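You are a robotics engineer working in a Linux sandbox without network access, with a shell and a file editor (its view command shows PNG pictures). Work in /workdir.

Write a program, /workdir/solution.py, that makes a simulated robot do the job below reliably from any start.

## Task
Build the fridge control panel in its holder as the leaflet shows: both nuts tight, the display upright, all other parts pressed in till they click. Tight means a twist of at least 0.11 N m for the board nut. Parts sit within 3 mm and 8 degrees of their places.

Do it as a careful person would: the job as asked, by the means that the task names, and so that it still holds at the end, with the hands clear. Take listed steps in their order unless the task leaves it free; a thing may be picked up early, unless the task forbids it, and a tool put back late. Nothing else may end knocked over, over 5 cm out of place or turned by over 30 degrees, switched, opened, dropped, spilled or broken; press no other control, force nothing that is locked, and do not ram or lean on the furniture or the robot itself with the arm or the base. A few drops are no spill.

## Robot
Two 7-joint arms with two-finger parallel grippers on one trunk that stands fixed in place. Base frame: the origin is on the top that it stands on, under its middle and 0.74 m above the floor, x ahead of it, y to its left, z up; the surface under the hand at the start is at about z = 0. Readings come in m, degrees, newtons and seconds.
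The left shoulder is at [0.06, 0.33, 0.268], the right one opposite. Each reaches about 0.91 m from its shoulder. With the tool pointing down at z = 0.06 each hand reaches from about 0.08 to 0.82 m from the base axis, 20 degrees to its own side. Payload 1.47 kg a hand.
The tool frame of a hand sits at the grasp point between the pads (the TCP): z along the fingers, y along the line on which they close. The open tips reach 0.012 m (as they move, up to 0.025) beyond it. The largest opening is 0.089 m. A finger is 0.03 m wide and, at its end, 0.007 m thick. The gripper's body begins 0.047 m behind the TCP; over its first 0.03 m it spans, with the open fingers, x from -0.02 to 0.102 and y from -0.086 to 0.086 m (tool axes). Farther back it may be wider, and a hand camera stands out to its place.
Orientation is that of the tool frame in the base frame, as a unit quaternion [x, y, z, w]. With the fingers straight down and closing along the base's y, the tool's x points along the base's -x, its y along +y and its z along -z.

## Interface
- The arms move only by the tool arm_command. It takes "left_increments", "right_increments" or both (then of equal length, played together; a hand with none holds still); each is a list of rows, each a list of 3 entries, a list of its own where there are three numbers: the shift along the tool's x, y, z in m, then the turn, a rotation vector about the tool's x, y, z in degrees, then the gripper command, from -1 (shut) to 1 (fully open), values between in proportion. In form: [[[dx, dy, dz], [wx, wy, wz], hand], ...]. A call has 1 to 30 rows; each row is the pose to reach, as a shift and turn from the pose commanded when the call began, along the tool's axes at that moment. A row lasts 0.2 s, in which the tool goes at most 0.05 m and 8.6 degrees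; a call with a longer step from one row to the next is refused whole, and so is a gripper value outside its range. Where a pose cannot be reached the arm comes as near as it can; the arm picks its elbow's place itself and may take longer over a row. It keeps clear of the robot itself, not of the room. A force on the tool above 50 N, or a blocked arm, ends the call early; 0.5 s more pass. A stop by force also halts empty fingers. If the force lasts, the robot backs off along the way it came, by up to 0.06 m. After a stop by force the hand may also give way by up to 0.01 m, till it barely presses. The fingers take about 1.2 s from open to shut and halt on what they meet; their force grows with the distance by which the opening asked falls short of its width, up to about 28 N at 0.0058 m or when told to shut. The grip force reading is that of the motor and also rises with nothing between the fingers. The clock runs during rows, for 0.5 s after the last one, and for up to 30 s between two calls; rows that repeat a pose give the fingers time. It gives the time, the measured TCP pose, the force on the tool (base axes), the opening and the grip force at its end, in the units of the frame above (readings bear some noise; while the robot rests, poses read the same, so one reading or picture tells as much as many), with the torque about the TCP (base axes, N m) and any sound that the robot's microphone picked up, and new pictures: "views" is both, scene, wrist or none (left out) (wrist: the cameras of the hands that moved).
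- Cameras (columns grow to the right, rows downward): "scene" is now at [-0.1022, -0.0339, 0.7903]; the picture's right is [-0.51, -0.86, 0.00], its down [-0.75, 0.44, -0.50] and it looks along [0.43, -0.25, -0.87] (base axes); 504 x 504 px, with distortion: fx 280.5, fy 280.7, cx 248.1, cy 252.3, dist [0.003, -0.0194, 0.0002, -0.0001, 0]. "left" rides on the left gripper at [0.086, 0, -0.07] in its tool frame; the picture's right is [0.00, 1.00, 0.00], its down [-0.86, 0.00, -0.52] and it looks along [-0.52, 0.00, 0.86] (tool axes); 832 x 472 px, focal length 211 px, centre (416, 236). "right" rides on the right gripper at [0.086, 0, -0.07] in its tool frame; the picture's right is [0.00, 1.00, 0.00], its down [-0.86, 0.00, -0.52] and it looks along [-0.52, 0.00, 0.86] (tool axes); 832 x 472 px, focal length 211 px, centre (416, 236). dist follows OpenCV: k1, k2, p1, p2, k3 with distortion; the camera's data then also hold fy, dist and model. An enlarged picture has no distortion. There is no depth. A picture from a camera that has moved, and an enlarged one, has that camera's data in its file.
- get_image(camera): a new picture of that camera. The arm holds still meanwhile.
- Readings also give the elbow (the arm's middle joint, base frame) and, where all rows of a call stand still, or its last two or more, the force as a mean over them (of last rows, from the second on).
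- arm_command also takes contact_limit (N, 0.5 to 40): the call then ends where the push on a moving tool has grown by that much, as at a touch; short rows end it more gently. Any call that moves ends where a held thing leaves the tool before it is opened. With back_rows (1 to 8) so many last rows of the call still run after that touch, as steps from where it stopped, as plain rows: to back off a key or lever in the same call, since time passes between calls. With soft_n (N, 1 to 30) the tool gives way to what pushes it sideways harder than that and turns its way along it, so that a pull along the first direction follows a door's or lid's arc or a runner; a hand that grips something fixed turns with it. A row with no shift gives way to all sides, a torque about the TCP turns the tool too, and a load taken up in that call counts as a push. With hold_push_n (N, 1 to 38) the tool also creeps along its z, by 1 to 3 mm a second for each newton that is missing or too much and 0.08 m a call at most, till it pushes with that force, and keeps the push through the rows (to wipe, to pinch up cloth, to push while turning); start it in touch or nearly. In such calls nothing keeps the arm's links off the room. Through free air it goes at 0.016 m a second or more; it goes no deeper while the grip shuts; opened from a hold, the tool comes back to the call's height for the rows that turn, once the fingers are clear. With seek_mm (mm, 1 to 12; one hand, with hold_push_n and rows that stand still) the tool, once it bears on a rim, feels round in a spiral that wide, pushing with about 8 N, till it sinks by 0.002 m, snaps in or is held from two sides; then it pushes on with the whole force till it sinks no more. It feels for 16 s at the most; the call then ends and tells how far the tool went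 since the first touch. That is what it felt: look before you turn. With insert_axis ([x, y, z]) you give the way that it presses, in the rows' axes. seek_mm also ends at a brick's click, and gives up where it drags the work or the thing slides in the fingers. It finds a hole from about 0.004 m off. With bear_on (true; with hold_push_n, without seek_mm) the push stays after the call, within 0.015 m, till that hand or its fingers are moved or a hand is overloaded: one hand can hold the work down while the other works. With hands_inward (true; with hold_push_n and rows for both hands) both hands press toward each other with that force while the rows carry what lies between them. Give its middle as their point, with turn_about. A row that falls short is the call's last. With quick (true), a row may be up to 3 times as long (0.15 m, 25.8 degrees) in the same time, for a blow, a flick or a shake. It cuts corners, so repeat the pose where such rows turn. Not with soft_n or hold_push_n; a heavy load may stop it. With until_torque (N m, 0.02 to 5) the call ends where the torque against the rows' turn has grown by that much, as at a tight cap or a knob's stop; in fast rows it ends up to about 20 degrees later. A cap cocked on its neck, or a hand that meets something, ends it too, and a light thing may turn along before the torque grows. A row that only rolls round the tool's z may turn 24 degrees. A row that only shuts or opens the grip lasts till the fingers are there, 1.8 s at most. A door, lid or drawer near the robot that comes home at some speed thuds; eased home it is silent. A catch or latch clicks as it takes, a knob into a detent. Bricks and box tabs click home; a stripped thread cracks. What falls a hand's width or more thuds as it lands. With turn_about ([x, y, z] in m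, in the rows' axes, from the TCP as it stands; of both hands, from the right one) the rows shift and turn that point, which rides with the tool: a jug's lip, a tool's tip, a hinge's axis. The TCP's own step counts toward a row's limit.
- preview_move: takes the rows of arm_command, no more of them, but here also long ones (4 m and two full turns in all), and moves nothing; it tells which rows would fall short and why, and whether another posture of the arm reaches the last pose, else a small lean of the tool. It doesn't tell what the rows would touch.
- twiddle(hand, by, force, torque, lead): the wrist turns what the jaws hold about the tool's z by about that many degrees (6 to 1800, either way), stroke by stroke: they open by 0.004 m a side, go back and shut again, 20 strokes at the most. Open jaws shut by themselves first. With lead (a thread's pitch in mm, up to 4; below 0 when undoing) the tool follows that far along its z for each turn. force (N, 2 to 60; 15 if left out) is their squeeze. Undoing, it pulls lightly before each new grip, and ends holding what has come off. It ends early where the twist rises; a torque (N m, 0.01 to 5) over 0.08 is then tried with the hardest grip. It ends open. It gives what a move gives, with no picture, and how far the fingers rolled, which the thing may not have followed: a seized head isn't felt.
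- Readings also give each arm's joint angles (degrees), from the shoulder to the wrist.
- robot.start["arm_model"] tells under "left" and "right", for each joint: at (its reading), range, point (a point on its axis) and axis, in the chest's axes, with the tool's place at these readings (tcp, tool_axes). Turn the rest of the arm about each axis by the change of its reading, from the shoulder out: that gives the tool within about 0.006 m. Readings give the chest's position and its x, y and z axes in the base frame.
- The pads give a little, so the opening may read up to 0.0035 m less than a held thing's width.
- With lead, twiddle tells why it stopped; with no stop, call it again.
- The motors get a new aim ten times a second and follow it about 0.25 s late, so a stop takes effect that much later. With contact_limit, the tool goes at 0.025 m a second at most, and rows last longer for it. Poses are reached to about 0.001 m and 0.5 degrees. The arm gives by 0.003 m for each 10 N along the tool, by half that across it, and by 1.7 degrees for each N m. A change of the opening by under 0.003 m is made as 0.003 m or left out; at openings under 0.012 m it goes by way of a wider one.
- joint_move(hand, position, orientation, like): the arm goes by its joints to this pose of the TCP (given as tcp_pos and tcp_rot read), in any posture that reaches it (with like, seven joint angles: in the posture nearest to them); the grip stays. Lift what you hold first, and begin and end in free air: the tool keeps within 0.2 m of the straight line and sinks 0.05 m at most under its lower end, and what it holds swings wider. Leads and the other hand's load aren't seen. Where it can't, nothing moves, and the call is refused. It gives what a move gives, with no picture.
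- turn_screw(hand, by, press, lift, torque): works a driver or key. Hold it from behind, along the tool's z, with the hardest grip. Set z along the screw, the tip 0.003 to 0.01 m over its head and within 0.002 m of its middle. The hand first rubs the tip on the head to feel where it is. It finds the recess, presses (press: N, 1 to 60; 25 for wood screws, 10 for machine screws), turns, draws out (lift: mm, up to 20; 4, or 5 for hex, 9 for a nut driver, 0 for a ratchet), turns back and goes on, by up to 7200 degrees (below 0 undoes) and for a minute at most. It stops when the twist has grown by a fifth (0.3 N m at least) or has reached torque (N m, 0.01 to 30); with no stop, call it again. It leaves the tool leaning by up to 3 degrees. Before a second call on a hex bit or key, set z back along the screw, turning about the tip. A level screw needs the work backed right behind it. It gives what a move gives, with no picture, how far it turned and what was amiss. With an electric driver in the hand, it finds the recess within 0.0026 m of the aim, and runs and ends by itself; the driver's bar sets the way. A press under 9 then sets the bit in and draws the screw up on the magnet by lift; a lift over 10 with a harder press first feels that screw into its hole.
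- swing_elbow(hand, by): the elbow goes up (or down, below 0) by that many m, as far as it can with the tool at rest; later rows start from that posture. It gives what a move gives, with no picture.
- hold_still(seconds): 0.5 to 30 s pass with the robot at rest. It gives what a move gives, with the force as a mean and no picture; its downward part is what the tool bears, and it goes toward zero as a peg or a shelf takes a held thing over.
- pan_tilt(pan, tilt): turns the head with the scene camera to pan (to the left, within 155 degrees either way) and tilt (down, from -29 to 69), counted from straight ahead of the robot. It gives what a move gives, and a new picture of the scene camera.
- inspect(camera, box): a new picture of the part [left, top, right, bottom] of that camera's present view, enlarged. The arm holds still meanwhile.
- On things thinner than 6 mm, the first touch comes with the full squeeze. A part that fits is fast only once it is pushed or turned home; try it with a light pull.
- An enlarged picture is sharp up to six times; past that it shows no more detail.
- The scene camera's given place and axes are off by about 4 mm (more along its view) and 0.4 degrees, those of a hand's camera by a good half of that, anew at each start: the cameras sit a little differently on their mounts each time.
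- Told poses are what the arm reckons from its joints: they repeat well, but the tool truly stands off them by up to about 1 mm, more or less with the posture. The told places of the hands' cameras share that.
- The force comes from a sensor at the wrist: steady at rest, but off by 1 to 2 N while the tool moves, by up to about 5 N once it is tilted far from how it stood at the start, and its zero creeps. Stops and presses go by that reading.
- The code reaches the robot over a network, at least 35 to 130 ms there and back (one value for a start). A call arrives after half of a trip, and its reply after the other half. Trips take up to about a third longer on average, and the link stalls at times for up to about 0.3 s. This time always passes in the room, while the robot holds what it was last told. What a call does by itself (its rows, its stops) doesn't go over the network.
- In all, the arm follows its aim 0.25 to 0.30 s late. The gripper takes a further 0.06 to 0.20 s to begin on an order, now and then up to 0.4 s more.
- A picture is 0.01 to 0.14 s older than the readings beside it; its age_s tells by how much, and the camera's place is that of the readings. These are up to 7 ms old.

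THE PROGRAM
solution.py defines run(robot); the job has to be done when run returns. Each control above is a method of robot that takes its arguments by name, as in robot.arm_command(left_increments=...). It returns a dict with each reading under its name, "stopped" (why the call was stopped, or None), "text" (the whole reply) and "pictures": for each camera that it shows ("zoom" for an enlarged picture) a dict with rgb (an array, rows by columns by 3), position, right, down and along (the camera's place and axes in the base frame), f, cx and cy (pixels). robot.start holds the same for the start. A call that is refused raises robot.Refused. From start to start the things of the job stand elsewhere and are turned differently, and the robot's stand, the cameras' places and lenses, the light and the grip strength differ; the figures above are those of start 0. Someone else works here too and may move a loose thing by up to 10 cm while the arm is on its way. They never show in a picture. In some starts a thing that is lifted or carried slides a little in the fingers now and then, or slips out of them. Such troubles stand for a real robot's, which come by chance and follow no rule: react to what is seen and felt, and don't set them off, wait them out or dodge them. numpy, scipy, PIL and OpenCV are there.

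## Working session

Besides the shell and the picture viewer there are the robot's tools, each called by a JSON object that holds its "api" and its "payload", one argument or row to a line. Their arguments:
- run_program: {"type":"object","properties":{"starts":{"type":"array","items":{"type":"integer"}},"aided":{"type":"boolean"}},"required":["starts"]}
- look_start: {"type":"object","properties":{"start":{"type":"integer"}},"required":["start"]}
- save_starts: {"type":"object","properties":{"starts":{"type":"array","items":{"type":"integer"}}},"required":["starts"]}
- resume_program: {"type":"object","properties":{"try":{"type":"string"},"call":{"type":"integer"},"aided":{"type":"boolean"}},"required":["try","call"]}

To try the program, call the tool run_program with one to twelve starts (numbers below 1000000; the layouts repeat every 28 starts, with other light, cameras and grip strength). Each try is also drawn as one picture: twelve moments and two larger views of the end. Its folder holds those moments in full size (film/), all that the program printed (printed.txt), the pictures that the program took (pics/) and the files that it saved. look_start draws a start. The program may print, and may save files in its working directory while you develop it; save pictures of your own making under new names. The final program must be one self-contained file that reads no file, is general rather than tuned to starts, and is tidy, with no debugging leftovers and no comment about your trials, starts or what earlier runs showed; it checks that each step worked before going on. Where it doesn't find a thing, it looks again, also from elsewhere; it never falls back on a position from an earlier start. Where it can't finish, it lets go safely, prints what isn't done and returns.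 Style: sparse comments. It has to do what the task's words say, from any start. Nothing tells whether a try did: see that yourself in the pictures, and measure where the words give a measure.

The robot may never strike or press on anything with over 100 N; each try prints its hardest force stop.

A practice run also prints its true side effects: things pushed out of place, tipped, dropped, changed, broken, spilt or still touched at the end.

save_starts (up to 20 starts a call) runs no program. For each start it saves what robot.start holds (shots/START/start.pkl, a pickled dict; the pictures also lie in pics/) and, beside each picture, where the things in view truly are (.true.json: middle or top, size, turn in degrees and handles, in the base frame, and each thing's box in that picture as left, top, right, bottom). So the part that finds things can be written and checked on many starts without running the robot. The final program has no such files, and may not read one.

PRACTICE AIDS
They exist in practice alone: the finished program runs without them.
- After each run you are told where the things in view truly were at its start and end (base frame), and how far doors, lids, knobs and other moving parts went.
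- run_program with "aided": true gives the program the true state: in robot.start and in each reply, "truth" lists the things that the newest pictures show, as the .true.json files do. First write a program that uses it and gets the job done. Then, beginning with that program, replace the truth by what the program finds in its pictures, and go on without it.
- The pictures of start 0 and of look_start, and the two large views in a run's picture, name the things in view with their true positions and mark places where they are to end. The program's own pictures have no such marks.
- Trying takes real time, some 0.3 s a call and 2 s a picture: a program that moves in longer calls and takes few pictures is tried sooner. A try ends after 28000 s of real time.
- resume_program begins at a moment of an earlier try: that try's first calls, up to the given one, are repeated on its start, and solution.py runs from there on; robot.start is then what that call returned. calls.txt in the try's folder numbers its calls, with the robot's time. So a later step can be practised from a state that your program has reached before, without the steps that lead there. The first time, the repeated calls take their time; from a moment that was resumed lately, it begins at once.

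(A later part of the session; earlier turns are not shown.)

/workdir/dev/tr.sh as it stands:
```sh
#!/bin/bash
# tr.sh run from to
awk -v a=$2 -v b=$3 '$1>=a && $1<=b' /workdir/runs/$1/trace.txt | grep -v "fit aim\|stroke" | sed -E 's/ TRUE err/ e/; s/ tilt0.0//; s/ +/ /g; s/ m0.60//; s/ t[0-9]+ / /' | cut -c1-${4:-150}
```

{"api": "run_program", "payload": {
  "starts": [1,4,8,9,22,20,16,13],
  "aided": true
}}

```text
start 1: the program ran to its end; ended at 3269 s after 1619 calls; force stops 0; side effects: none; picture: runs/029_start1/film.png
truly, at the start (base frame, m): circuit board middle [0.106, -0.027, 0.013], turned 87.0 degrees; board nut middle [0.242, 0.005, 0.006], turned 70.0 degrees; board nut middle [0.292, -0.432, 0.006], turned -172.0 degrees; fuse middle [0.387, 0.01, 0.015], turned -90.0 degrees; relay middle [0.524, 0.032, 0.009], turned 113.0 degrees; buzzer middle [0.369, -0.16, 0.009], turned 164.0 degrees; number display middle [0.469, -0.419, 0.009], turned 106.0 degrees; panel cover middle [0.472, -0.181, 0.017], turned -92.0 degrees; orange key cap middle [0.256, -0.345, 0.008], turned -3.0 degrees; blue key cap middle [0.342, -0.396, 0.008], turned 110.0 degrees; green key cap middle [0.4, -0.407, 0.008], turned 31.0 degrees; fuse rest middle [0.388, 0.01, 0.007], turned -90.0 degrees; panel back plate middle [0.315, -0.165, 0.026], turned -90.0 degrees; board rest middle [0.174, -0.216, 0.006], turned -85.0 degrees; leaflet middle [0.633, -0.223, 0.133], turned -93.0 degrees; dishcloth middle [0.391, 0.224, 0.016], its own corners [[0.37, 0.205, 0.001], [0.388, 0.119, 0.009], [0.335, 0.232, 0.035], [0.481, 0.317, 0.001]], 32% lying open
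truly, at the end (base frame, m): circuit board middle [0.316, -0.165, 0.039], turned -90.0 degrees; board nut middle [0.316, -0.302, 0.034], turned -113.0 degrees; board nut middle [0.316, -0.026, 0.034], turned -94.0 degrees; fuse middle [0.218, -0.132, 0.003], turned -32.0 degrees; relay middle [0.316, -0.103, 0.039], turned 89.0 degrees; buzzer middle [0.316, -0.133, 0.038], turned -162.0 degrees; number display middle [0.316, -0.177, 0.038], turned -90.0 degrees; panel cover middle [0.316, -0.164, 0.035], turned -90.0 degrees; orange key cap middle [0.316, -0.217, 0.054], turned 73.0 degrees; blue key cap middle [0.316, -0.243, 0.054], turned 134.0 degrees; green key cap middle [0.316, -0.269, 0.054], turned 63.0 degrees; scouring block middle [0.265, 0.346, 0.039], turned 0.0 degrees; mist bottle middle [0.265, 0.417, 0.056], turned -90.0 degrees; dishcloth middle [0.391, 0.224, 0.016], its own corners [[0.37, 0.205, 0.001], [0.388, 0.119, 0.009], [0.335, 0.232, 0.035], [0.481, 0.317, 0.001]], 32% lying open; drip cup middle [0.265, 0.488, 0.022], turned -90.0 degrees; teal cleaning caddy middle [0.425, 0.477, 0.023], turned -90.0 degrees
Trying again: the board is not in the fingers.
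Trying again: the nut is not in the fingers.
Trying again: the nut has moved.
Trying again: the fuse is not in the fingers.
Trying again: the fuse is not where it was seen.
Trying again: the fuse is not where it was seen.
Trying again: the fuse is out of reach.
Trying again: the fuse is not where it was seen.
Trying again: the fuse is not where it was seen.
Trying again: the fingers do not get round the fuse.
Trying again: the fingers do not get round the fuse.
Trying again: the fingers do not get round the fuse.
Trying again: the fingers do not get round the fuse.
Trying again: the fingers do not get round the fuse.
Trying again: the fingers do not get round the fuse.
Trying again: the fingers do not get round the fuse.
Trying again: the fingers do not get round the fuse.
Trying again: the buzzer is not in the fingers.
Trying again: the buzzer is not where it was seen.
Trying again: the buzzer is not where it was seen.
Trying again: the buzzer is not where it was seen.
Trying again: the buzzer is not where it was seen.
Trying again: the relay is not in the fingers.
Trying again: the relay is not where it was seen.
Trying again: the display is not in the fingers.
Trying again: the display is out of reach.
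Trying again: the display is out of reach.
Trying again: the display is not where it was seen.
Trying again: the display does not go into its place.
Trying again: the cover is not in the fingers.
Trying again: the orange cap is not in the fingers.
Trying again: the orange cap is not where it was seen.
Trying again: the orange cap is not where it was seen.
Trying again: the orange cap is not where it was seen.
Trying again: the orange cap is not where it was seen.
Trying again: the orange cap is not where it was seen.
Trying again: the orange cap is not where it was seen.
Trying again: the orange cap is not where it was seen.
Trying again: the orange cap is not where it was seen.
Trying again: the orange cap is not where it was seen.
Trying again: the orange cap is not where it was seen.
Trying again: the blue cap is not in the fingers.
Trying again: the green cap is not in the fingers.
The panel is built.

start 4: the program ran to its end; ended at 2387 s after 1367 calls; force stops 0; side effects: none; picture: runs/029_start4/film.png
truly, at the start (base frame, m): circuit board middle [0.211, -0.189, 0.025], turned 91.0 degrees; board nut middle [0.412, 0.1, 0.006], turned 15.0 degrees; board nut middle [0.407, -0.312, 0.006], turned -53.0 degrees; fuse middle [0.292, 0.07, 0.015], turned -120.0 degrees; relay middle [0.412, -0.175, 0.009], turned 162.0 degrees; buzzer middle [0.136, -0.147, 0.009], turned 64.0 degrees; number display middle [0.467, -0.381, 0.009], turned -25.0 degrees; panel cover middle [0.489, -0.169, 0.017], turned -90.0 degrees; blue key cap middle [0.247, -0.411, 0.008], turned -97.0 degrees; green key cap middle [0.274, -0.367, 0.008], turned 64.0 degrees; leaflet middle [0.637, -0.144, 0.133], turned -91.0 degrees; panel back plate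 middle [0.315, -0.165, 0.026], turned -90.0 degrees; fuse rest middle [0.292, 0.07, 0.007], turned -120.0 degrees; board rest middle [0.221, -0.202, 0.006], turned -87.0 degrees; dishcloth middle [0.391, 0.224, 0.016], its own corners [[0.37, 0.205, 0.001], [0.388, 0.119, 0.009], [0.335, 0.232, 0.035], [0.481, 0.317, 0.001]], 32% lying open
truly, at the end (base frame, m): circuit board middle [0.315, -0.165, 0.039], turned -90.0 degrees; board nut middle [0.316, -0.027, 0.034], turned -19.0 degrees; board nut middle [0.316, -0.303, 0.034], turned -61.0 degrees; fuse middle [0.316, -0.068, 0.038], turned -90.0 degrees; relay middle [0.316, -0.103, 0.038], turned -90.0 degrees; number display middle [0.315, -0.177, 0.038], turned -90.0 degrees; panel cover middle [0.316, -0.165, 0.035], turned -90.0 degrees; orange key cap middle [0.12, -0.286, 0.007], turned 163.0 degrees; blue key cap middle [0.315, -0.243, 0.054], turned 47.0 degrees; green key cap middle [0.315, -0.269, 0.054], turned 112.0 degrees; scouring block middle [0.265, 0.346, 0.039], turned 0.0 degrees; mist bottle middle [0.265, 0.417, 0.056], turned -90.0 degrees; dishcloth middle [0.391, 0.224, 0.016], its own corners [[0.37, 0.205, 0.001], [0.388, 0.119, 0.009], [0.335, 0.232, 0.035], [0.481, 0.317, 0.001]], 32% lying open; drip cup middle [0.265, 0.488, 0.022], turned -90.0 degrees; teal cleaning caddy middle [0.425, 0.477, 0.023], turned -90.0 degrees
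Trying again: the nut is not in the fingers.
Trying again: the fuse is not in the fingers.
Trying again: the fuse is not where it was seen.
Trying again: the fuse is not where it was seen.
Trying again: the buzzer is not in the fingers.
Trying again: the fingers do not get round the buzzer.
Trying again: the relay is not in the fingers.
Trying again: the display is not in the fingers.
Trying again: the display does not go into its place.
Trying again: the orange cap is not in the fingers.
Trying again: the orange cap is out of reach.
Trying again: the orange cap is not where it was seen.
Trying again: the orange cap is not where it was seen.
Trying again: the orange cap is not where it was seen.
Trying again: the orange cap is not where it was seen.
Trying again: the orange cap is not where it was seen.
Trying again: the orange cap is not where it was seen.
Trying again: the orange cap is not where it was seen.
Trying again: the orange cap is out of reach.
Trying again: the orange cap is not where it was seen.
Trying again: the orange cap is not where it was seen.
Trying again: the orange cap is not where it was seen.
Trying again: the orange cap is out of reach.
Trying again: the blue cap is not in the fingers.
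Trying again: the blue cap does not go into its place.
Trying again: the green cap is not in the fingers.
The panel is built.

start 8: the program crashed; ended at 2932 s after 1443 calls; force stops 0; side effects: none; picture: runs/029_start8/film.png
truly, at the start (base frame, m): circuit board middle [0.222, -0.26, 0.025], turned -90.0 degrees; board nut middle [0.396, -0.378, 0.006], turned 5.0 degrees; fuse middle [0.374, -0.051, 0.015], turned -61.0 degrees; relay middle [0.151, -0.087, 0.009], turned 11.0 degrees; buzzer middle [0.205, -0.069, 0.009], turned 5.0 degrees; number display middle [0.196, -0.525, 0.009], turned 91.0 degrees; panel cover middle [0.453, -0.332, 0.017], turned -91.0 degrees; orange key cap middle [0.167, -0.297, 0.008], turned -64.0 degrees; blue key cap middle [0.371, -0.303, 0.008], turned 172.0 degrees; green key cap middle [0.206, -0.462, 0.008], turned 82.0 degrees; panel back plate middle [0.315, -0.265, 0.026], turned -90.0 degrees; board rest middle [0.222, -0.26, 0.006], turned -90.0 degrees; fuse rest middle [0.375, -0.051, 0.007], turned -61.0 degrees; dishcloth middle [0.391, 0.124, 0.016], its own corners [[0.37, 0.105, 0.001], [0.388, 0.019, 0.009], [0.335, 0.132, 0.035], [0.481, 0.217, 0.001]], 32% lying open; leaflet middle [0.64, -0.233, 0.133], turned -94.0 degrees; scouring block middle [0.265, 0.246, 0.039], turned 0.0 degrees
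truly, at the end (base frame, m): circuit board middle [0.316, -0.265, 0.039], turned -90.0 degrees; board nut middle [0.316, -0.126, 0.034], turned 96.0 degrees; board nut middle [0.316, -0.402, 0.034], turned -90.0 degrees; fuse middle [0.318, -0.173, 0.038], turned 72.0 degrees; relay middle [0.316, -0.203, 0.038], turned -89.0 degrees; buzzer middle [0.316, -0.233, 0.038], turned -49.0 degrees; number display middle [0.316, -0.277, 0.038], turned -90.0 degrees; panel cover middle [0.504, -0.325, 0.017], turned -93.0 degrees; orange key cap middle [0.167, -0.297, 0.008], turned -64.0 degrees; blue key cap middle [0.371, -0.303, 0.008], turned 172.0 degrees; green key cap middle [0.206, -0.462, 0.008], turned 82.0 degrees; mist bottle middle [0.265, 0.317, 0.056], turned -90.0 degrees; scouring block middle [0.265, 0.246, 0.039], turned 0.0 degrees; drip cup middle [0.265, 0.388, 0.022], turned -90.0 degrees; teal cleaning caddy middle [0.425, 0.377, 0.023], turned -90.0 degrees; handle divider middle [0.41, 0.555, 0.069], turned -90.0 degrees
 the fuse is out of reach.
Trying again: the fuse is out of reach.
Trying again: the fuse is not where it was seen.
Trying again: the fuse is not where it was seen.
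Trying again: the fuse is not where it was seen.
Trying again: the fuse is out of reach.
Trying again: the fuse is out of reach.
Trying again: the fuse is not where it was seen.
Trying again: the fuse is out of reach.
Trying again: the fuse is not where it was seen.
Trying again: the fuse is not where it was seen.
Trying again: the fuse is out of reach.
Trying again: the buzzer does not go into its place.
Trying again: the relay is not in the fingers.
Trying again: the relay does not click.
Trying again: the right hand does not get to its place.
Trying again: the cover is not in the fingers.
Trying again: the cover is out of reach.
Trying again: the cover is out of reach.
Trying again: the cover is out of reach.
Trying again: the cover is out of reach.
Trying again: the cover is out of reach.
Trying again: the cover is out of reach.
Trying again: the cover is not where it was seen.
Trying again: the cover is out of reach.
Trying again: the cover is out of reach.
Trying again: the cover is out of reach.
Trying again: the cover is out of reach.
Trying again: the cover is out of reach.
Trying again: the cover is out of reach.
Traceback (most recent call last):
  File "solution.py", line 2213, in run
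    try: _run(L)
         ~~~~^^^
  File "solution.py", line 2074, in run
    builder.build()
    ~~~~~~~~~~~~~^^
  File "solution.py", line 2189, in _build
    try: B.install(th)
         ~~~~~~~~~^^^^
  File "solution.py", line 2047, in install
    return self.fit(thing, upside_down)
           ~~~~~~~~^^^^^^^^^^^^^^^^^^^^
  File "solution.py", line 2119, in g
    try: r=f(s,*a,**k)
           ~^^^^^^^^^^
  File "solution.py", line 2034, in fit
    fast = self.insert(thing)
  File "solution.py", line 2018, in insert
    self.fetch(thing, [seat.pose], self.measure_plate if kind.long else lambda way: None)
                       ^^^^^^^^^
  File "solution.py", line 1823, in pose
    return self.base.pose @ Pose((self.along * MM, 0, self.height * MM))
           ~~~~~~~~~~~~~~~^~~~~~~~~~~~~~~~~~~~~~~~~~~~~~~~~~~~~~~~~~~~~~
TypeError: unsupported operand type(s) for @: 'NoneType' and 'Pose'

start 9: the program ran to its end; ended at 2531 s after 1592 calls; force stops 0; side effects: none; picture: runs/029_start9/film.png
truly, at the start (base frame, m): circuit board middle [0.173, -0.644, 0.013], turned -15.0 degrees; board nut middle [0.208, -0.21, 0.006], turned -152.0 degrees; board nut middle [0.159, -0.493, 0.006], turned -127.0 degrees; fuse middle [0.393, -0.202, 0.015], turned -72.0 degrees; relay middle [0.443, -0.131, 0.009], turned -63.0 degrees; buzzer middle [0.23, -0.119, 0.009], turned 97.0 degrees; number display middle [0.158, -0.26, 0.009], turned 79.0 degrees; panel cover middle [0.48, -0.365, 0.017], turned -90.0 degrees; orange key cap middle [0.413, -0.279, 0.008], turned 8.0 degrees; blue key cap middle [0.488, -0.589, 0.008], turned 153.0 degrees; green key cap middle [0.418, -0.564, 0.008], turned -154.0 degrees; dishcloth middle [0.391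, 0.024, 0.016], its own corners [[0.37, 0.005, 0.001], [0.388, -0.081, 0.009], [0.335, 0.032, 0.035], [0.481, 0.117, 0.001]], 32% lying open; scouring block middle [0.265, 0.146, 0.039], turned 0.0 degrees; fuse rest middle [0.393, -0.202, 0.007], turned -72.0 degrees; board rest middle [0.22, -0.365, 0.006], turned -90.0 degrees; mist bottle middle [0.265, 0.217, 0.056], turned -90.0 degrees
truly, at the end (base frame, m): circuit board middle [0.315, -0.366, 0.039], turned -90.0 degrees; board nut middle [0.316, -0.503, 0.034], turned 180.0 degrees; fuse middle [0.314, -0.268, 0.042], turned -81.0 degrees; relay middle [0.316, -0.304, 0.038], turned -90.0 degrees; buzzer middle [0.315, -0.334, 0.038], turned -110.0 degrees; number display middle [0.315, -0.378, 0.038], turned -90.0 degrees; panel cover middle [0.316, -0.365, 0.035], turned -90.0 degrees; orange key cap middle [0.315, -0.418, 0.054], turned -157.0 degrees; blue key cap middle [0.315, -0.444, 0.054], turned -163.0 degrees; green key cap middle [0.315, -0.47, 0.054], turned 168.0 degrees; handle divider middle [0.41, 0.455, 0.069], turned -90.0 degrees; mist bottle middle [0.265, 0.217, 0.056], turned -90.0 degrees; scrubbing brush middle [0.265, 0.43, 0.039], turned -90.0 degrees; drip cup middle [0.265, 0.288, 0.022], turned -90.0 degrees; teal cleaning caddy middle [0.425, 0.277, 0.023], turned -90.0 degrees; scouring block middle [0.265, 0.146, 0.039], turned 0.0 degrees
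Trying again: the nut is not in the fingers.
Trying again: the fingers do not get round the nut.
Trying again: the fingers do not get round the nut.
Trying again: the fingers do not get round the nut.
Trying again: the fingers do not get round the nut.
Trying again: the fuse is not in the fingers.
Trying again: the fuse is not where it was seen.
Trying again: the fuse is not where it was seen.
Trying again: the fuse is not where it was seen.
Trying again: the fuse is not where it was seen.
Trying again: the fuse is not where it was seen.
Trying again: the fuse is not where it was seen.
Trying again: the fuse is not where it was seen.
Trying again: the fuse is not where it was seen.
Trying again: the fuse is not where it was seen.
Trying again: the fuse is not where it was seen.
Trying again: the fuse is not where it was seen.
Trying again: the fuse is not where it was seen.
Trying again: the fuse is not where it was seen.
Trying again: the buzzer is not in the fingers.
Trying again: the relay does not go into its place.
Trying again: the right hand does not get to its place.
Trying again: the orange cap is not in the fingers.
Trying again: the orange cap is not where it was seen.
Trying again: the orange cap is not where it was seen.
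Trying again: the orange cap is not where it was seen.
Trying again: the orange cap is not where it was seen.
Trying again: the orange cap does not go into its place.
Trying again: the right arm was stopped on its way.
Trying again: the orange cap is not where it was seen.
Trying again: the orange cap is not where it was seen.
Trying again: the orange cap does not go into its place.
Trying again: the orange cap is not in the fingers.
Trying again: the blue cap is not in the fingers.
Trying again: the green cap is not in the fingers.
The panel is built.

start 22: the program ran to its end; ended at 1032 s after 646 calls; force stops 24, the hardest at 84 N; side effects: none; picture: runs/029_start22/film.png
truly, at the start (base frame, m): circuit board middle [0.2, -0.126, 0.025], turned -92.0 degrees; board nut middle [0.274, 0.086, 0.006], turned 123.0 degrees; fuse middle [0.36, 0.062, 0.015], turned -84.0 degrees; relay middle [0.23, 0.162, 0.009], turned 110.0 degrees; buzzer middle [0.138, -0.124, 0.009], turned 148.0 degrees; number display middle [0.204, -0.335, 0.009], turned 106.0 degrees; panel cover middle [0.482, -0.201, 0.017], turned -92.0 degrees; orange key cap middle [0.319, -0.392, 0.008], turned -27.0 degrees; blue key cap middle [0.416, -0.071, 0.008], turned 121.0 degrees; green key cap middle [0.271, -0.374, 0.008], turned -161.0 degrees; leaflet middle [0.641, -0.095, 0.133], turned -88.0 degrees; fuse rest middle [0.361, 0.062, 0.007], turned -84.0 degrees; panel back plate middle [0.315, -0.165, 0.026], turned -90.0 degrees; board rest middle [0.2, -0.126, 0.006], turned -92.0 degrees; dishcloth middle [0.391, 0.224, 0.016], its own corners [[0.37, 0.206, 0.001], [0.388, 0.119, 0.009], [0.335, 0.232, 0.035], [0.481, 0.317, 0.001]], 32%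 lying open
truly, at the end (base frame, m): circuit board middle [0.243, -0.048, 0.035], turned -90.0 degrees; board nut middle [0.241, 0.09, 0.031], turned 73.0 degrees; board nut middle [0.241, -0.186, 0.031], turned 21.0 degrees; fuse middle [0.242, 0.044, 0.034], turned 112.0 degrees; buzzer middle [0.138, -0.124, 0.009], turned 148.0 degrees; panel cover middle [0.482, -0.201, 0.017], turned -92.0 degrees; orange key cap middle [0.319, -0.392, 0.008], turned -27.0 degrees; blue key cap middle [0.416, -0.071, 0.008], turned 121.0 degrees; panel back plate middle [0.239, -0.048, 0.022], turned -90.0 degrees; fuse rest middle [0.36, 0.062, 0.007], turned -84.0 degrees; board rest middle [0.199, -0.126, 0.006], turned -91.0 degrees; dishcloth middle [0.391, 0.224, 0.016], its own corners [[0.37, 0.206, 0.001], [0.388, 0.119, 0.009], [0.335, 0.232, 0.035], [0.481, 0.317, 0.001]], 32% lying open; scouring block middle [0.265, 0.346, 0.039], turned 0.0 degrees; mist bottle middle [0.265, 0.417, 0.056], turned -90.0 degrees; leaflet middle [0.641, -0.095, 0.133], turned -88.0 degrees; drip cup middle [0.265, 0.488, 0.022], turned -90.0 degrees
Trying again: the board is not in the fingers.
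Trying again: the nut is not where it was seen.
Trying again: the nut is not in the fingers.
Trying again: the fuse is not in the fingers.
Trying again: the fuse is not where it was seen.
Trying again: the fuse does not click.
Trying again: the place of the fuse is not in sight.
Trying again: the right hand does not get to its place.
Trying again: the right hand does not get to its place.
Trying again: the right hand does not get to its place.
Trying again: the right hand does not get to its place.
Trying again: the right hand does not get to its place.
Trying again: the right hand does not get to its place.
Trying again: the right hand does not get to its place.
Trying again: the right hand does not get to its place.
Trying again: the right hand does not get to its place.
Trying again: the right hand does not get to its place.
Stopped, because the right hand does not get to its place. Not fitted: fuse, buzzer, relay, display, cover, orange cap, blue cap, green cap.

start 20: the program ran to its end; ended at 3143 s after 1692 calls; force stops 0; side effects: none; picture: runs/029_start20/film.png
truly, at the start (base frame, m): circuit board middle [0.146, -0.042, 0.025], turned -94.0 degrees; board nut middle [0.423, 0.092, 0.006], turned -93.0 degrees; board nut middle [0.538, -0.334, 0.006], turned 88.0 degrees; fuse middle [0.405, 0.005, 0.015], turned -81.0 degrees; relay middle [0.506, 0.072, 0.009], turned -99.0 degrees; buzzer middle [0.39, -0.179, 0.009], turned -40.0 degrees; number display middle [0.277, 0.089, 0.009], turned 75.0 degrees; panel cover middle [0.501, -0.128, 0.017], turned -88.0 degrees; orange key cap middle [0.269, -0.375, 0.008], turned 13.0 degrees; blue key cap middle [0.524, -0.381, 0.008], turned 24.0 degrees; leaflet middle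 [0.653, -0.059, 0.133], turned -91.0 degrees; fuse rest middle [0.405, 0.005, 0.007], turned -81.0 degrees; panel back plate middle [0.315, -0.165, 0.026], turned -90.0 degrees; dishcloth middle [0.391, 0.224, 0.016], its own corners [[0.37, 0.206, 0.001], [0.388, 0.119, 0.009], [0.335, 0.232, 0.035], [0.481, 0.317, 0.001]], 32% lying open; board rest middle [0.198, -0.134, 0.006], turned -74.0 degrees
truly, at the end (base frame, m): circuit board middle [0.316, -0.164, 0.039], turned -90.0 degrees; board nut middle [0.344, -0.047, 0.029], turned -127.0 degrees; board nut middle [0.316, -0.303, 0.034], turned 100.0 degrees; fuse middle [0.301, -0.069, 0.032], turned -8.0 degrees; relay middle [0.316, -0.102, 0.038], turned 90.0 degrees; buzzer middle [0.316, -0.132, 0.038], turned 55.0 degrees; number display middle [0.316, -0.176, 0.038], turned -90.0 degrees; panel cover middle [0.506, -0.127, 0.017], turned -88.0 degrees; orange key cap middle [0.505, -0.18, 0.008], turned 48.0 degrees; blue key cap middle [0.505, -0.204, 0.008], turned 61.0 degrees; scouring block middle [0.265, 0.346, 0.039], turned 0.0 degrees; mist bottle middle [0.265, 0.417, 0.056], turned -90.0 degrees; dishcloth middle [0.391, 0.224, 0.016], its own corners [[0.37, 0.206, 0.001], [0.388, 0.119, 0.009], [0.335, 0.232, 0.035], [0.481, 0.317, 0.001]], 32% lying open; drip cup middle [0.265, 0.488, 0.022], turned -90.0 degrees; teal cleaning caddy middle [0.425, 0.477, 0.023], turned -90.0 degrees
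fuse is not where it was seen.
Trying again: the fuse is not where it was seen.
Trying again: the fuse is not where it was seen.
Trying again: the fuse is not where it was seen.
Trying again: the fuse is not where it was seen.
Trying again: the right hand does not get to its place.
Trying again: the fingers do not get round the fuse.
Trying again: the fuse is not where it was seen.
Trying again: the fingers do not get round the fuse.
Trying again: the buzzer is not in the fingers.
Trying again: the buzzer does not go into its place.
Trying again: the relay is not in the fingers.
Trying again: the relay does not click.
Trying again: the display is not in the fingers.
Trying again: the display is out of reach.
Trying again: the fingers do not get round the display.
Trying again: the back plate is not in sight.
Trying again: the back plate is not in sight.
Trying again: the back plate is not in sight.
Trying again: the back plate is not in sight.
Trying again: the back plate is not in sight.
Trying again: the back plate is not in sight.
Trying again: the back plate is not in sight.
Trying again: the back plate is not in sight.
Trying again: the back plate is not in sight.
Trying again: the back plate is not in sight.
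Trying again: the back plate is not in sight.
Trying again: the back plate is not in sight.
Trying again: the back plate is not in sight.
Trying again: the back plate is not in sight.
Trying again: the orange cap is not in the fingers.
Trying again: the orange cap is not where it was seen.
Trying again: the orange cap is not where it was seen.
Trying again: the orange cap is not where it was seen.
Trying again: the orange cap is not where it was seen.
Trying again: the orange cap is not where it was seen.
Trying again: the orange cap is not where it was seen.
Trying again: the orange cap is not where it was seen.
Trying again: the orange cap is not where it was seen.
Trying again: the orange cap is not where it was seen.
Trying again: the orange cap is not where it was seen.
Trying again: the orange cap is not where it was seen.
Trying again: the orange cap is not where it was seen.
Trying again: the orange cap is not where it was seen.
Trying again: the blue cap is not in the fingers.
Trying again: the blue cap does not click.
Trying again: the blue cap is not where it was seen.
Trying again: the green cap is not in the fingers.
Trying again: the green cap does not click.
Trying again: the green cap is not where it was seen.
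The panel is built.

start 16: the program ran to its end; ended at 3249 s after 1836 calls; force stops 0; side effects: none; picture: runs/029_start16/film.png
truly, at the start (base frame, m): circuit board middle [0.225, -0.036, 0.019], turned -98.0 degrees; board nut middle [0.129, -0.065, 0.006], turned 148.0 degrees; board nut middle [0.153, -0.259, 0.006], turned -23.0 degrees; fuse middle [0.389, -0.14, 0.015], turned -88.0 degrees; relay middle [0.242, -0.441, 0.009], turned -102.0 degrees; number display middle [0.424, 0.026, 0.009], turned -126.0 degrees; panel cover middle [0.483, -0.245, 0.017], turned -94.0 degrees; orange key cap middle [0.231, -0.479, 0.008], turned 26.0 degrees; green key cap middle [0.427, -0.461, 0.008], turned 154.0 degrees; fuse rest middle [0.389, -0.14, 0.007], turned -88.0 degrees; panel back plate middle [0.315, -0.215, 0.026], turned -90.0 degrees; leaflet middle [0.649, -0.206, 0.133], turned -90.0 degrees; dishcloth middle [0.391, 0.174, 0.016], its own corners [[0.37, 0.156, 0.001], [0.388, 0.069, 0.009], [0.335, 0.182, 0.035], [0.481, 0.267, 0.001]], 32% lying open; board rest middle [0.216, -0.281, 0.006], turned -91.0 degrees
truly, at the end (base frame, m): circuit board middle [0.316, -0.215, 0.039], turned -90.0 degrees; fuse middle [0.315, -0.117, 0.039], turned -90.0 degrees; relay middle [0.316, -0.153, 0.038], turned 0.0 degrees; buzzer middle [0.317, -0.183, 0.039], turned 80.0 degrees; number display middle [0.316, -0.227, 0.038], turned -90.0 degrees; panel cover middle [0.316, -0.215, 0.036], turned -90.0 degrees; orange key cap middle [0.316, -0.267, 0.054], turned -131.0 degrees; blue key cap middle [0.378, -0.455, 0.008], turned 136.0 degrees; green key cap middle [0.427, -0.461, 0.008], turned 154.0 degrees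; board rest middle [0.216, -0.281, 0.006], turned -91.0 degrees; panel back plate middle [0.316, -0.215, 0.026], turned -90.0 degrees; fuse rest middle [0.389, -0.14, 0.007], turned -87.0 degrees; leaflet middle [0.649, -0.206, 0.133], turned -90.0 degrees; mist bottle middle [0.265, 0.367, 0.056], turned -90.0 degrees; scouring block middle [0.265, 0.296, 0.039], turned 0.0 degrees; drip cup middle [0.265, 0.438, 0.022], turned -90.0 degrees
again: the buzzer is not in the fingers.
Trying again: the buzzer is not where it was seen.
Trying again: the buzzer is not where it was seen.
Trying again: the buzzer is not where it was seen.
Trying again: the buzzer is not where it was seen.
Trying again: the buzzer is not where it was seen.
Trying again: the buzzer is not where it was seen.
Trying again: the buzzer is not where it was seen.
Trying again: the buzzer is not where it was seen.
Trying again: the buzzer is not where it was seen.
Trying again: the buzzer is not where it was seen.
Trying again: the buzzer is not where it was seen.
Trying again: the buzzer is not where it was seen.
Trying again: the buzzer is not where it was seen.
Trying again: the relay is not in the fingers.
Trying again: the display is not in the fingers.
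Trying again: the cover is not in the fingers.
Trying again: the cover does not click.
Trying again: the cover does not click.
Trying again: the cover does not click.
Trying again: the cover does not click.
Trying again: the cover does not click.
Trying again: the cover does not click.
Trying again: the cover does not click.
Trying again: the cover does not click.
Trying again: the cover does not click.
Trying again: the cover does not click.
Trying again: the cover does not click.
Trying again: the cover does not click.
Trying again: the cover does not click.
Trying again: the orange cap is not in the fingers.
Trying again: the orange cap is not where it was seen.
Trying again: the orange cap is not where it was seen.
Trying again: the orange cap is not where it was seen.
Trying again: the orange cap is not where it was seen.
Trying again: there is no free way for the right arm.
Trying again: there is no free way for the right arm.
Trying again: there is no free way for the right arm.
Trying again: there is no free way for the right arm.
Trying again: there is no free way for the right arm.
Trying again: there is no free way for the right arm.
Trying again: there is no free way for the right arm.
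Trying again: there is no free way for the right arm.
Trying again: there is no free way for the right arm.
Trying again: there is no free way for the right arm.
Trying again: there is no free way for the right arm.
Trying again: there is no free way for the right arm.
Trying again: there is no free way for the right arm.
Trying again: there is no free way for the right arm.
Stopped, because there is no free way for the right arm. Not fitted: buzzer, cover, blue cap, green cap.

start 13: the program ran to its end; ended at 3850 s after 1807 calls; force stops 1, the hardest at 50 N; side effects: none; picture: runs/029_start13/film.png
truly, at the start (base frame, m): circuit board middle [0.193, -0.225, 0.02], turned 85.0 degrees; board nut middle [0.115, -0.104, 0.006], turned 53.0 degrees; board nut middle [0.394, -0.359, 0.006], turned 99.0 degrees; fuse middle [0.413, -0.003, 0.015], turned -90.0 degrees; relay middle [0.36, 0.064, 0.009], turned 131.0 degrees; buzzer middle [0.502, 0.03, 0.009], turned 171.0 degrees; number display middle [0.26, 0.119, 0.009], turned 19.0 degrees; panel cover middle [0.474, -0.16, 0.017], turned 91.0 degrees; orange key cap middle [0.413, -0.408, 0.008], turned 175.0 degrees; blue key cap middle [0.329, -0.421, 0.008], turned -28.0 degrees; green key cap middle [0.194, -0.42, 0.008], turned 66.0 degrees; leaflet middle [0.642, -0.193, 0.133], turned -93.0 degrees; fuse rest middle [0.413, -0.003, 0.007], turned -90.0 degrees; panel back plate middle [0.315, -0.165, 0.026], turned -90.0 degrees; board rest middle [0.231, -0.13, 0.006], turned -88.0 degrees; dishcloth middle [0.391, 0.224, 0.016], its own corners [[0.37, 0.206, 0.001], [0.388, 0.119, 0.009], [0.335, 0.232, 0.035], [0.481, 0.317, 0.001]], 32% lying open
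truly, at the end (base frame, m): circuit board middle [0.317, -0.165, 0.039], turned -90.0 degrees; board nut middle [0.316, -0.026, 0.034], turned 141.0 degrees; fuse middle [0.316, -0.069, 0.043], turned -90.0 degrees; relay middle [0.317, -0.103, 0.038], turned 90.0 degrees; buzzer middle [0.317, -0.134, 0.039], turned -159.0 degrees; number display middle [0.233, -0.197, 0.013], turned -84.0 degrees; panel cover middle [0.316, -0.164, 0.035], turned -90.0 degrees; orange key cap middle [0.317, -0.217, 0.054], turned -122.0 degrees; blue key cap middle [0.317, -0.243, 0.054], turned 62.0 degrees; green key cap middle [0.314, -0.269, 0.054], turned 171.0 degrees; scouring block middle [0.265, 0.346, 0.039], turned 0.0 degrees; mist bottle middle [0.265, 0.417, 0.056], turned -90.0 degrees; dishcloth middle [0.391, 0.224, 0.016], its own corners [[0.37, 0.206, 0.001], [0.388, 0.119, 0.009], [0.335, 0.232, 0.035], [0.481, 0.317, 0.001]], 32% lying open; drip cup middle [0.265, 0.488, 0.022], turned -90.0 degrees; teal cleaning caddy middle [0.425, 0.477, 0.023], turned -90.0 degrees
Trying again: the board is not in the fingers.
Trying again: the nut is not in the fingers.
Trying again: the fuse is not in the fingers.
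Trying again: the fuse is out of reach.
Trying again: the fuse is not where it was seen.
Trying again: the fuse is not where it was seen.
Trying again: the fuse is not where it was seen.
Trying again: the fuse is not where it was seen.
Trying again: the fingers do not get round the fuse.
Trying again: the fuse is out of reach.
Trying again: the fuse is out of reach.
Trying again: the fuse is not where it was seen.
Trying again: the fingers do not get round the fuse.
Trying again: the fingers do not get round the fuse.
Trying again: the fingers do not get round the fuse.
Trying again: the fingers do not get round the fuse.
Trying again: the buzzer is not in the fingers.
Trying again: the buzzer is not where it was seen.
Trying again: the buzzer is not where it was seen.
Trying again: the buzzer is not where it was seen.
Trying again: the buzzer is not where it was seen.
Trying again: the buzzer is not where it was seen.
Trying again: the buzzer is not where it was seen.
Trying again: the buzzer is not where it was seen.
Trying again: the buzzer is not where it was seen.
Trying again: the buzzer is not where it was seen.
Trying again: the buzzer is not where it was seen.
Trying again: the buzzer is not where it was seen.
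Trying again: the buzzer is not where it was seen.
Trying again: the buzzer is not where it was seen.
Trying again: the relay is not in the fingers.
Trying again: the relay does not click.
Trying again: the display is not in the fingers.
Trying again: the display is out of reach.
Trying again: the display is not where it was seen.
Trying again: the cover is not in the fingers.
Trying again: the cover is not in the fingers.
Trying again: the orange cap is not in the fingers.
Trying again: the orange cap is not where it was seen.
Trying again: the orange cap is not where it was seen.
Trying again: the orange cap is not where it was seen.
Trying again: the orange cap sits askew.
Trying again: the blue cap does not go into its place.
Trying again: the green cap is not in the fingers.
The panel is built.
```

```bash
cd /workdir; for s in 1 4 8 9 22 20 16 13; do echo "$s: $(grep 'PLAN\|GAVEUP' runs/029_start$s/trace.txt | sed -E 's/^ *([0-9]+) t[0-9]+ PLAN ([a-z]{3})[a-z ]* (.)[a-z]*/\1:\2\3/; s/.*GAVEUP.*/!!/' | tr '\n' ' ')"; done; dev/tr.sh 029_start22 470 600 130 | grep -v "near z" | head -60
```

```text
1: 28:boa2 56:nut1 313:nutN 487:fus1 !! 738:buz2 893:rel1 !! 955:dis1 1195:cov2 1273:ora2 1500:blu1 1556:gre1 
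4: 29:boa1 59:nutN 223:nut0 443:fus0 526:buz0 615:rel0 709:dis0 844:cov1 881:ora0 !! 1114:blu0 1312:gre1 
8: 29:boa0 120:nutN 299:nut0 544:fus1 !! 800:buz2 901:rel0 1153:dis2 1241:cov0 !! 1443:ora2 
9: 25:boa1 56:nut0 321:nutN 487:fus1 !! 713:buz0 791:rel2 907:dis2 1029:cov1 1073:ora1 1507:blu0 1551:gre0 
22: 29:boa2 56:nutN 268:nut0 455:fus0 !! 
20: 28:boa2 57:nutN 238:nut1 !! 284:fus1 !! 580:buz1 846:rel1 1030:dis1 1156:cov0 !! 1226:ora2 !! 1467:blu1 !! 1571:gre1 !! 
16: 28:boa1 55:nutN 220:nut0 457:fus2 605:buz1 !! 888:rel0 949:dis1 1047:cov0 !! 1575:ora1 1738:blu1 !! 
13: 29:boa0 91:nut1 309:nutN 494:fus2 !! 767:buz1 !! 1038:rel0 1262:dis1 !! 1368:cov1 1474:ora1 1651:blu2 1745:gre2 !! 
 471 search fuse [360.5 60. 11.8] e[51.5 20. 11.8] yaw87.5 tilt62 z[-0.001, 0.008]
 476 RAISE examine Trouble the fuse is not where it was seen
 476 fell_home False
 488 search fuse [308.7 38.1 0. ] e[-0.3 -1.9 0. ] yaw0.3 tilt62 z[-0.001, 0.008]
 495 examine fuse [308.7 39.5 0. ] e[-0.3 -0.5 0. ] yaw-0.5 tilt62 z[-0.001, 0.008]
 505 best sight fuse s0.82 n96 d[ 0.2 -0.2 0. ] e[-0.1 -0.7 0. ] yaw0.6 tilt62 z[-0.001, 0.008]
 507 sink 0.1 of 18 F[ 0.1 0.4 -0.2]
 509 take == fuse right g0,90,13 o32.0 lean0 q[ 40. 8. 16. 133. -3. 40. -36.]
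 516 sink 14.8 of 26 F[0.2 0.2 0.1]
 518 put_down 
 521 best sight fuse s0.77 n96 d[1. 0.3 0. ] e[1. 0.3 2. ] yaw-0.4 tilt63 z[-0.001, 0.007]
 523 sink -0.9 of 18 F[-0.1 0.6 -0.2]
 525 take == fuse right g0,0,13 o6.4 lean20 q[ 48. 8. 10. 132. 20. 53. 45.]
 527 fit measure_hold fuse s0.95 n54 d[-1.4 -0. 0. ] r[ 0. -0. 0.1] e[0.6 1.1 1.7] yaw0.2 tilt66 z[0.062, 0.07]
 530 fit measure_hold fuse s0.93 n54 d[0.3 0. 0. ] r[0. 0. 0.2] e[0.4 1.4 1.7] yaw0.4 tilt66 z[0.044, 0.052]
 535 sink 6.3 of 13 F[ 0.2 0.4 -0.3]
 544 sink 5.4 of 13 F[-0.1 0.2 -0.1]
 544 touch 3.4
 549 push False ((12, 20, 28, 37),)
 549 RAISE fit Misfit the fuse does not click
 555 examine fuse [316.3 -70.6 38.5] e[0.3 0.4 1.5] yaw-1.2 tilt73 z[0.034, 0.047]
 559 best sight fuse s0.79 n94 d[-0.3 1.7 0. ] e[-0. 2.1 1.5] yaw-0.5 tilt73 z[0.034, 0.047]
 563 sink -0.3 of 18 F[ 0. 0.5 -0.2]
 565 take == fuse right g0,0,13 o6.4 lean25 q[ 53. 8. 1. 131. -16. 63. 154.]
 567 fit measure_hold fuse s0.75 n25 d[ 2.5 -0. 0. ] r[-0. -0. 0.1] e[ 0.7 -2.2 0.4] yaw-0.8 tilt73 z[0.06, 0.073]
 570 fit measure_hold fuse s0.82 n25 d[ 0. -0. 0.] r[-0. -0. -0.] e[ 0.5 -1.5 1. ] yaw-0.8 tilt73 z[0.043, 0.056]
 570 RAISE fit Trouble the place of the fuse is not in sight
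 574 STOP arm_command stopped in row 2 (right hand): the force on the tool passed its limit at 65 N (the readings are from after t
 576 STOP arm_command stopped in row 2 (right hand): the force on the tool passed its limit at 69 N (the readings are from after t
 576 RAISE put_down Trouble the right hand does not get to its place
 580 STOP arm_command stopped in row 2 (right hand): the force on the tool passed its limit at 73 N (the readings are from after t
 582 STOP arm_command stopped in row 2 (right hand): the force on the tool passed its limit at 64 N (the readings are from after t
 582 RAISE put_down Trouble the right hand does not get to its place
 585 STOP arm_command stopped in row 3 (right hand): the force on the tool passed its limit at 50 N (the readings are from after t
 587 STOP arm_command stopped in row 2 (right hand): the force on the tool passed its limit at 74 N (the readings are from after t
 588 RAISE put_down Trouble the right hand does not get to its place
 592 STOP arm_command stopped in row 2 (right hand): the force on the tool passed its limit at 66 N (the readings are from after t
 594 STOP arm_command stopped in row 2 (right hand): the force on the tool passed its limit at 63 N (the readings are from after t
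 594 RAISE put_down Trouble the right hand does not get to its place
 598 STOP arm_command stopped in row 2 (right hand): the force on the tool passed its limit at 69 N (the readings are from after t
 600 STOP arm_command stopped in row 2 (right hand): the force on the tool passed its limit at 65 N (the readings are from after t
 600 RAISE put_down Trouble the right hand does not get to its place
```

```bash
cd /workdir && cat > dev/tr.sh <<'EOF'
#!/bin/bash
# tr.sh run from to [width]
awk -v a=$2 -v b=$3 '$1>=a && $1<=b' /workdir/runs/$1/trace.txt | grep -v "fit aim\|stroke\|fell_home False\|near z\|measure_hold\|put_down $" | sed -E 's/ TRUE err/ e/; s/ tilt0.0//; s/ +/ /g; s/ m0.60//; s/ t[0-9]+ / /; s/([0-9])\.[0-9]*([] ])/\1\2/g; s/ s0 / /; s/RAISE [a-z_]+ [A-Za-z]+ the/R/; s/is not where it was seen/gone/; s/ q\[.*//; s/ F\[.*//; s/ z\[.*//; s/ yaw-?[0-9]+//; s/\[ /[/g; s/ n[0-9]+ d\[[^]]*\]//' | cut -c1-${4:-100} | tr '\n' ';' | fold -w 4000; echo
EOF
for x in "1 500 740" "9 500 600" "13 505 640" "8 555 640"; do set -- $x; echo "== $1"; dev/tr.sh 029_start$1 $2 $3; done
```

```text
== 1
 512 search fuse [390 9 11] e[104 83 -6] tilt177; 518 examine fuse [344 -17 15] e[58 56 -2] tilt177; 522 best sight fuse e[57 51 -2] tilt177; 522 R fuse gone; 536 search fuse [306 12 0 ] e[20 86 -18 ] tilt177; 542 examine fuse [310 -7 44] e[24 66 26] tilt177; 546 best sight fuse e[25 68 26] tilt177; 546 R fuse gone; 550 search fuse [386 9 11] e[100 83 -6] tilt177; 555 examine fuse [339 -18 0 ] e[53 55 -18 ] tilt177; 561 R fuse is out of reach; 567 search fuse [389 10 11] e[103 84 -6] tilt177; 572 examine fuse [350 -14 52] e[64 59 34] tilt177; 576 best sight fuse e[64 59 34] tilt177; 579 sink -0 of 18; 581 R fuse gone; 594 search fuse [306 12 0 ] e[20 86 -18 ] tilt177; 601 examine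 fuse [334 -13 58] e[48 60 40] tilt177; 605 best sight fuse e[53 56 40] tilt177; 607 sink -0 of 18; 609 R fuse gone; 623 search fuse [286 -71 28 ] e[0 2 10 ] tilt177; 628 examine fuse [287 -41 16] e[1 32 -1] tilt177; 634 best sight fuse e[2 30 -1] tilt177; 637 sink 12 of 18; 637 R fingers do not get round the fuse; 643 examine fuse [286 -72 18] e[0 0 0] tilt177; 646 best sight fuse e[1 1 0] tilt177; 649 sink 11 of 18; 649 R fingers do not get round the fuse; 655 examine fuse [286 -72 18] e[0 0 0] tilt177; 659 best sight fuse e[1 0 0] tilt177; 662 sink 11 of 18; 662 R fingers do not get round the fuse; 668 examine fuse [286 -72 19 ] e[0 0 1 ] tilt177; 672 best sight fuse e[1 1 1 ] tilt177; 675 sink 9 of 18; 675 R fingers do not get round the fuse; 682 examine fuse [287 -40 22] e[1 32 4] tilt177; 686 best sight fuse e[2 34 4] tilt177; 689 sink 7 of 18; 689 R fingers do not get round the fuse; 695 examine fuse [286 -72 17] e[-0 0 -0] tilt177; 700 best sight fuse e[-0 1 -0] tilt177; 703 sink 12 of 18; 703 R fingers do not get round the fuse; 711 examine fuse [286 -72 19] e[-0 0 1] tilt177; 716 best sight fuse e[0 -0 1] tilt177; 720 sink 9 of 18; 720 R fingers do not get round the fuse; 727 examine fuse [287 -73 18] e[0 -0 0] tilt177; 734 best sight fuse e[5 1 0] tilt177; 737 sink 10 of 18; 737 R fingers do not get round the fuse; 737 GAVEUP the fuse could not be fitted; 738 PLAN buzzer 2;
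== 9
 506 search fuse [395 -198 11] e[83 70 -27] tilt9; 511 examine fuse [350 -230 51] e[38 38 12] tilt9; 514 best sight fuse e[37 38 12] tilt9; 517 sink 0 of 18; 519 R fuse gone; 524 search fuse [391 -203 11] e[79 66 -27] tilt9; 529 examine fuse [349 -217 52] e[37 51 13] tilt9; 532 best sight fuse e[37 51 13] tilt9; 534 sink -0 of 18; 536 R fuse gone; 541 search fuse [391 -203 11] e[79 65 -27] tilt9; 546 examine fuse [349 -217 52] e[37 51 13] tilt9; 549 best sight fuse e[37 49 13] tilt9; 554 sink -0 of 18; 556 R fuse gone; 561 search fuse [392 -203 11] e[80 66 -27] tilt9; 566 examine fuse [349 -226 51] e[37 42 12] tilt9; 569 best sight fuse e[37 44 12] tilt9; 569 R fuse gone; 573 search fuse [391 -203 11] e[79 65 -27] tilt9; 578 examine fuse [350 -218 56] e[38 50 17] tilt9; 581 best sight fuse e[38 53 17] tilt9; 581 R fuse gone; 585 search fuse [391 -203 11] e[79 65 -27] tilt9; 590 examine fuse [349 -211 54] e[37 57 15] tilt9; 594 best sight fuse e[34 51 15] tilt9; 594 R fuse gone; 598 search fuse [391 -203 11] e[79 65 -27] tilt9;
== 13
 510 DROPPED fuse; 510 R fuse is not in the fingers; 525 search fuse [528 -68 34 ] e[213 1 -6 ] tilt14; 532 examine fuse [499 -80 0 ] e[184 -10 -40 ] tilt14; 536 R fuse is out of reach; 550 search fuse [416 0 11] e[101 70 -28] tilt14; 556 R fuse gone; 560 search fuse [412 1 11] e[97 71 -28] tilt14; 565 R fuse gone; 568 search fuse [413 -1 11] e[98 68 -28] tilt14; 573 R fuse gone; 582 search fuse [411 -0 11] e[96 69 -28] tilt14; 588 R fuse gone; 603 search fuse [322 -344 0 ] e[7 -274 -40 ] tilt14; 608 examine fuse [329 -323 15] e[14 -253 -24] tilt14; 612 best sight fuse e[13 -253 -24] tilt14; 618 sink 15 of 18; 618 R fingers do not get round the fuse; 624 examine fuse [329 -323 14] e[14 -254 -25] tilt14; 628 R fuse is out of reach; 640 search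 fuse [527 -104 34 ] e[212 -35 -6 ] tilt14;
== 8
 556 DROPPED fuse; 556 R fuse is not in the fingers; 562 search fuse [378 -48 11] e[62 126 -23] tilt97; 567 R fuse gone; 579 search fuse [626 146 0 ] e[310 321 -35 ] tilt97; 583 examine fuse [585 155 55] e[269 330 20] tilt97; 586 R fuse is out of reach; 600 search fuse [624 145 0 ] e[308 320 -35 ] tilt97; 604 examine fuse [586 157 55] e[270 332 20] tilt97; 607 R fuse is out of reach; 621 search fuse [627 140 0 ] e[311 315 -35 ] tilt97; 625 R fuse gone; 630 search fuse [373 -53 11] e[57 121 -23] tilt97; 635 examine fuse [333 -95 56] e[17 79 21] tilt97; 638 best sight fuse e[19 79 21] tilt97; 638 R fuse gone;
```

```bash
cd /workdir && for x in "16 620 720" "13 785 860" "1 755 850" "1 900 956" "4 890 990" "1 1290 1400" "9 1090 1330" ; do set -- $x; echo "== $1"; dev/tr.sh 029_start$1 $2 $3; done
```

```text
== 16
 622 sink 15 of 26; 629 best sight buzzer e[-0 0 -0] tilt0; 631 sink -0 of 18; 633 take == buzzer right g0,0,13 o16 lean0; 637 DROPPED buzzer; 637 R buzzer is not in the fingers; 649 search buzzer/lying [315 -392 0 ] e[-1 -208 -31 ] tilt62; 655 R buzzer gone; 659 search buzzer [403 6 0 ] e[86 190 -30] tilt62; 665 R buzzer gone; 686 search buzzer [477 -321 34 ] e[160 -137 3] tilt62; 692 R buzzer gone; 704 search buzzer/lying [633 -549 0 ] e[316 -365 -31 ] tilt62; 708 R buzzer gone; 715 search buzzer/lying [329 138 0 ] e[12 322 -31 ] tilt62;
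== 13
 788 search buzzer/lying [547 -503 0 ] e[231 -370 -31 ] tilt0; 792 R buzzer gone; 807 search buzzer [321 -336 0] e[5 -203 -30] tilt0; 813 R buzzer gone; 826 search buzzer/lying [264 117 0 ] e[-51 250 -31 ] tilt0; 832 R buzzer gone; 842 search buzzer [301 -332 0 ] e[-14 -199 -30] tilt0; 847 R buzzer gone;
== 1
 757 best sight buzzer e[0 0 -0] tilt0; 760 sink -0 of 18; 762 take == buzzer right g0,0,13 o15 lean0; 767 DROPPED buzzer; 767 R buzzer is not in the fingers; 775 search buzzer/lying [559 -508 0 ] e[244 -375 -31 ] tilt0; 779 R buzzer gone; 793 search buzzer [311 -337 0 ] e[-3 -204 -30] tilt0; 799 R buzzer gone; 812 search buzzer/lying [546 -508 0 ] e[231 -375 -31 ] tilt0; 817 R buzzer gone; 831 search buzzer [296 -346 0 ] e[-18 -213 -30] tilt0; 837 R buzzer gone; 850 search buzzer [314 -133 28 ] e[-0 -0 -2] tilt0;
== 1
 901 sink -0 of 18; 903 take == relay right g0,0,13 o19 lean0; 908 DROPPED relay; 908 R relay is not in the fingers; 922 search relay/lying [315 -102 28 ] e[-0 2 -5 ] tilt26; 927 R relay gone; 955 R relay is nowhere to be seen; 955 GAVEUP the relay is nowhere to be seen; 955 PLAN display 1;
== 4
 890 best sight orange cap e[0 0 0 ] tilt0; 893 sink -0 of 18; 895 STOP arm_command stopped in row 6 (right hand): the held thing left the tool; the commanded pos; 895 R orange cap is not in the fingers; 901 search orange cap/lying [117 -286 0 ] e[-2 -0 0] tilt91; 905 examine orange cap/lying [118 -286 0 ] e[-2 -0 0] tilt91; 914 R orange cap is out of reach; 926 search orange cap/lying [413 138 0 ]; 932 R orange cap gone; 943 search orange cap/lying [420 233 0 ] e[300 519 0] tilt91; 951 R orange cap gone; 955 search orange cap/lying [348 178 0 ]; 960 R orange cap gone; 973 search orange cap/lying [329 195 0 ] e[209 481 0] tilt91; 981 R orange cap gone; 985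 search orange cap [421 142 0 ] e[301 428 1 ] tilt91;
== 1
1291 best sight orange cap e[0 -0 0 ] tilt0;1296 sink -0 of 18;1298 take == orange cap right g0,0,13 o14 lean0;1304 DROPPED orange cap;1304 R orange cap is not in the fingers;1318 search orange cap/lying [416 139 0 ] e[100 356 -47] tilt0;1325 R orange cap gone;1336 search orange cap/lying [419 235 0 ] e[103 452 -47] tilt0;1344 R orange cap gone;1358 search orange cap/lying [329 197 0 ] e[13 414 -47] tilt0;1366 R orange cap gone;1370 search orange cap/lying [413 151 0 ] e[97 368 -47] tilt0;1376 R orange cap gone;1379 search orange cap/lying [348 180 0 ] e[32 397 -47] tilt0;1384 R orange cap gone;1387 search orange cap/lying [336 193 0 ] e[20 410 -47] tilt0;1392 R orange cap gone;1396 search orange cap/lying [354 176 0 ] e[38 393 -47] tilt0;
== 9
1101 search orange cap/lying [412 -61 0 ] e[101 358 -52] tilt2;1106 R orange cap gone;1117 search orange cap/lying [328 -2 0 ] e[17 418 -52] tilt2;1123 R orange cap gone;1127 search orange cap/lying [384 -60 0 ] e[73 359 -52] tilt2;1133 R orange cap gone;1144 search orange cap/lying [378 -63 0 ] e[67 356 -52] tilt2;1150 R orange cap gone;1162 search orange cap [310 -419 52 ] e[-0 0 0 ] tilt2;1168 examine orange cap [310 -420 51] e[-0 -0 -0] tilt2;1171 best sight orange cap e[0 0 -0] tilt2;1173 sink -0 of 18;1175 take == orange cap right g0,0,13 o14 lean0;1183 sink 5 of 11;1192 sink 5 of 11;1202 sink 5 of 11;1210 sink 6 of 11;1217 sink 6 of 11;1226 sink 6 of 11;1227 R orange cap does not go into its place;1233 sink 16 of 26;1240 examine orange cap/inverted [400 -373 0 ] e[-0 -0 0 ] tilt0;1245 best sight orange cap/inverted e[-1 1 0 ] tilt0;1247 sink 0 of 18;1249 take == orange cap right g0,0,13 o14 lean58;1250 STOP joint_move stopped (right hand): the held thing left the tool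; the commanded pose is now t;1250 R right arm was stopped on its way;1258 search orange cap/inverted [368 -418 0 ] e[-1 0 0 ] tilt180;1264 examine orange cap/inverted [369 -419 0 ] e[-0 -0 0 ] tilt180;1268 best sight orange cap/inverted e[-5 -5 0 ] tilt180;1268 R orange cap gone;1274 search orange cap/lying [384 -38 0 ] e[14 380 -0] tilt180;1280 R orange cap gone;1286 search orange cap/lying [367 -416 0 ] e[-2 2 -0] tilt180;1292 examine orange cap [368 -419 0 ] e[-1 0 0 ] tilt180;1296 best sight orange cap e[-0 -0 0 ] tilt180;1298 sink 0 of 18;1300 take == orange cap right g0,0,13 o14 lean0;1304 sink 15 of 26;1309 best sight orange cap e[-0 -0 0 ] tilt180;1311 sink 0 of 18;1313 take == orange cap right g0,0,13 o14 lean0;1323 sink 6 of 11;
```

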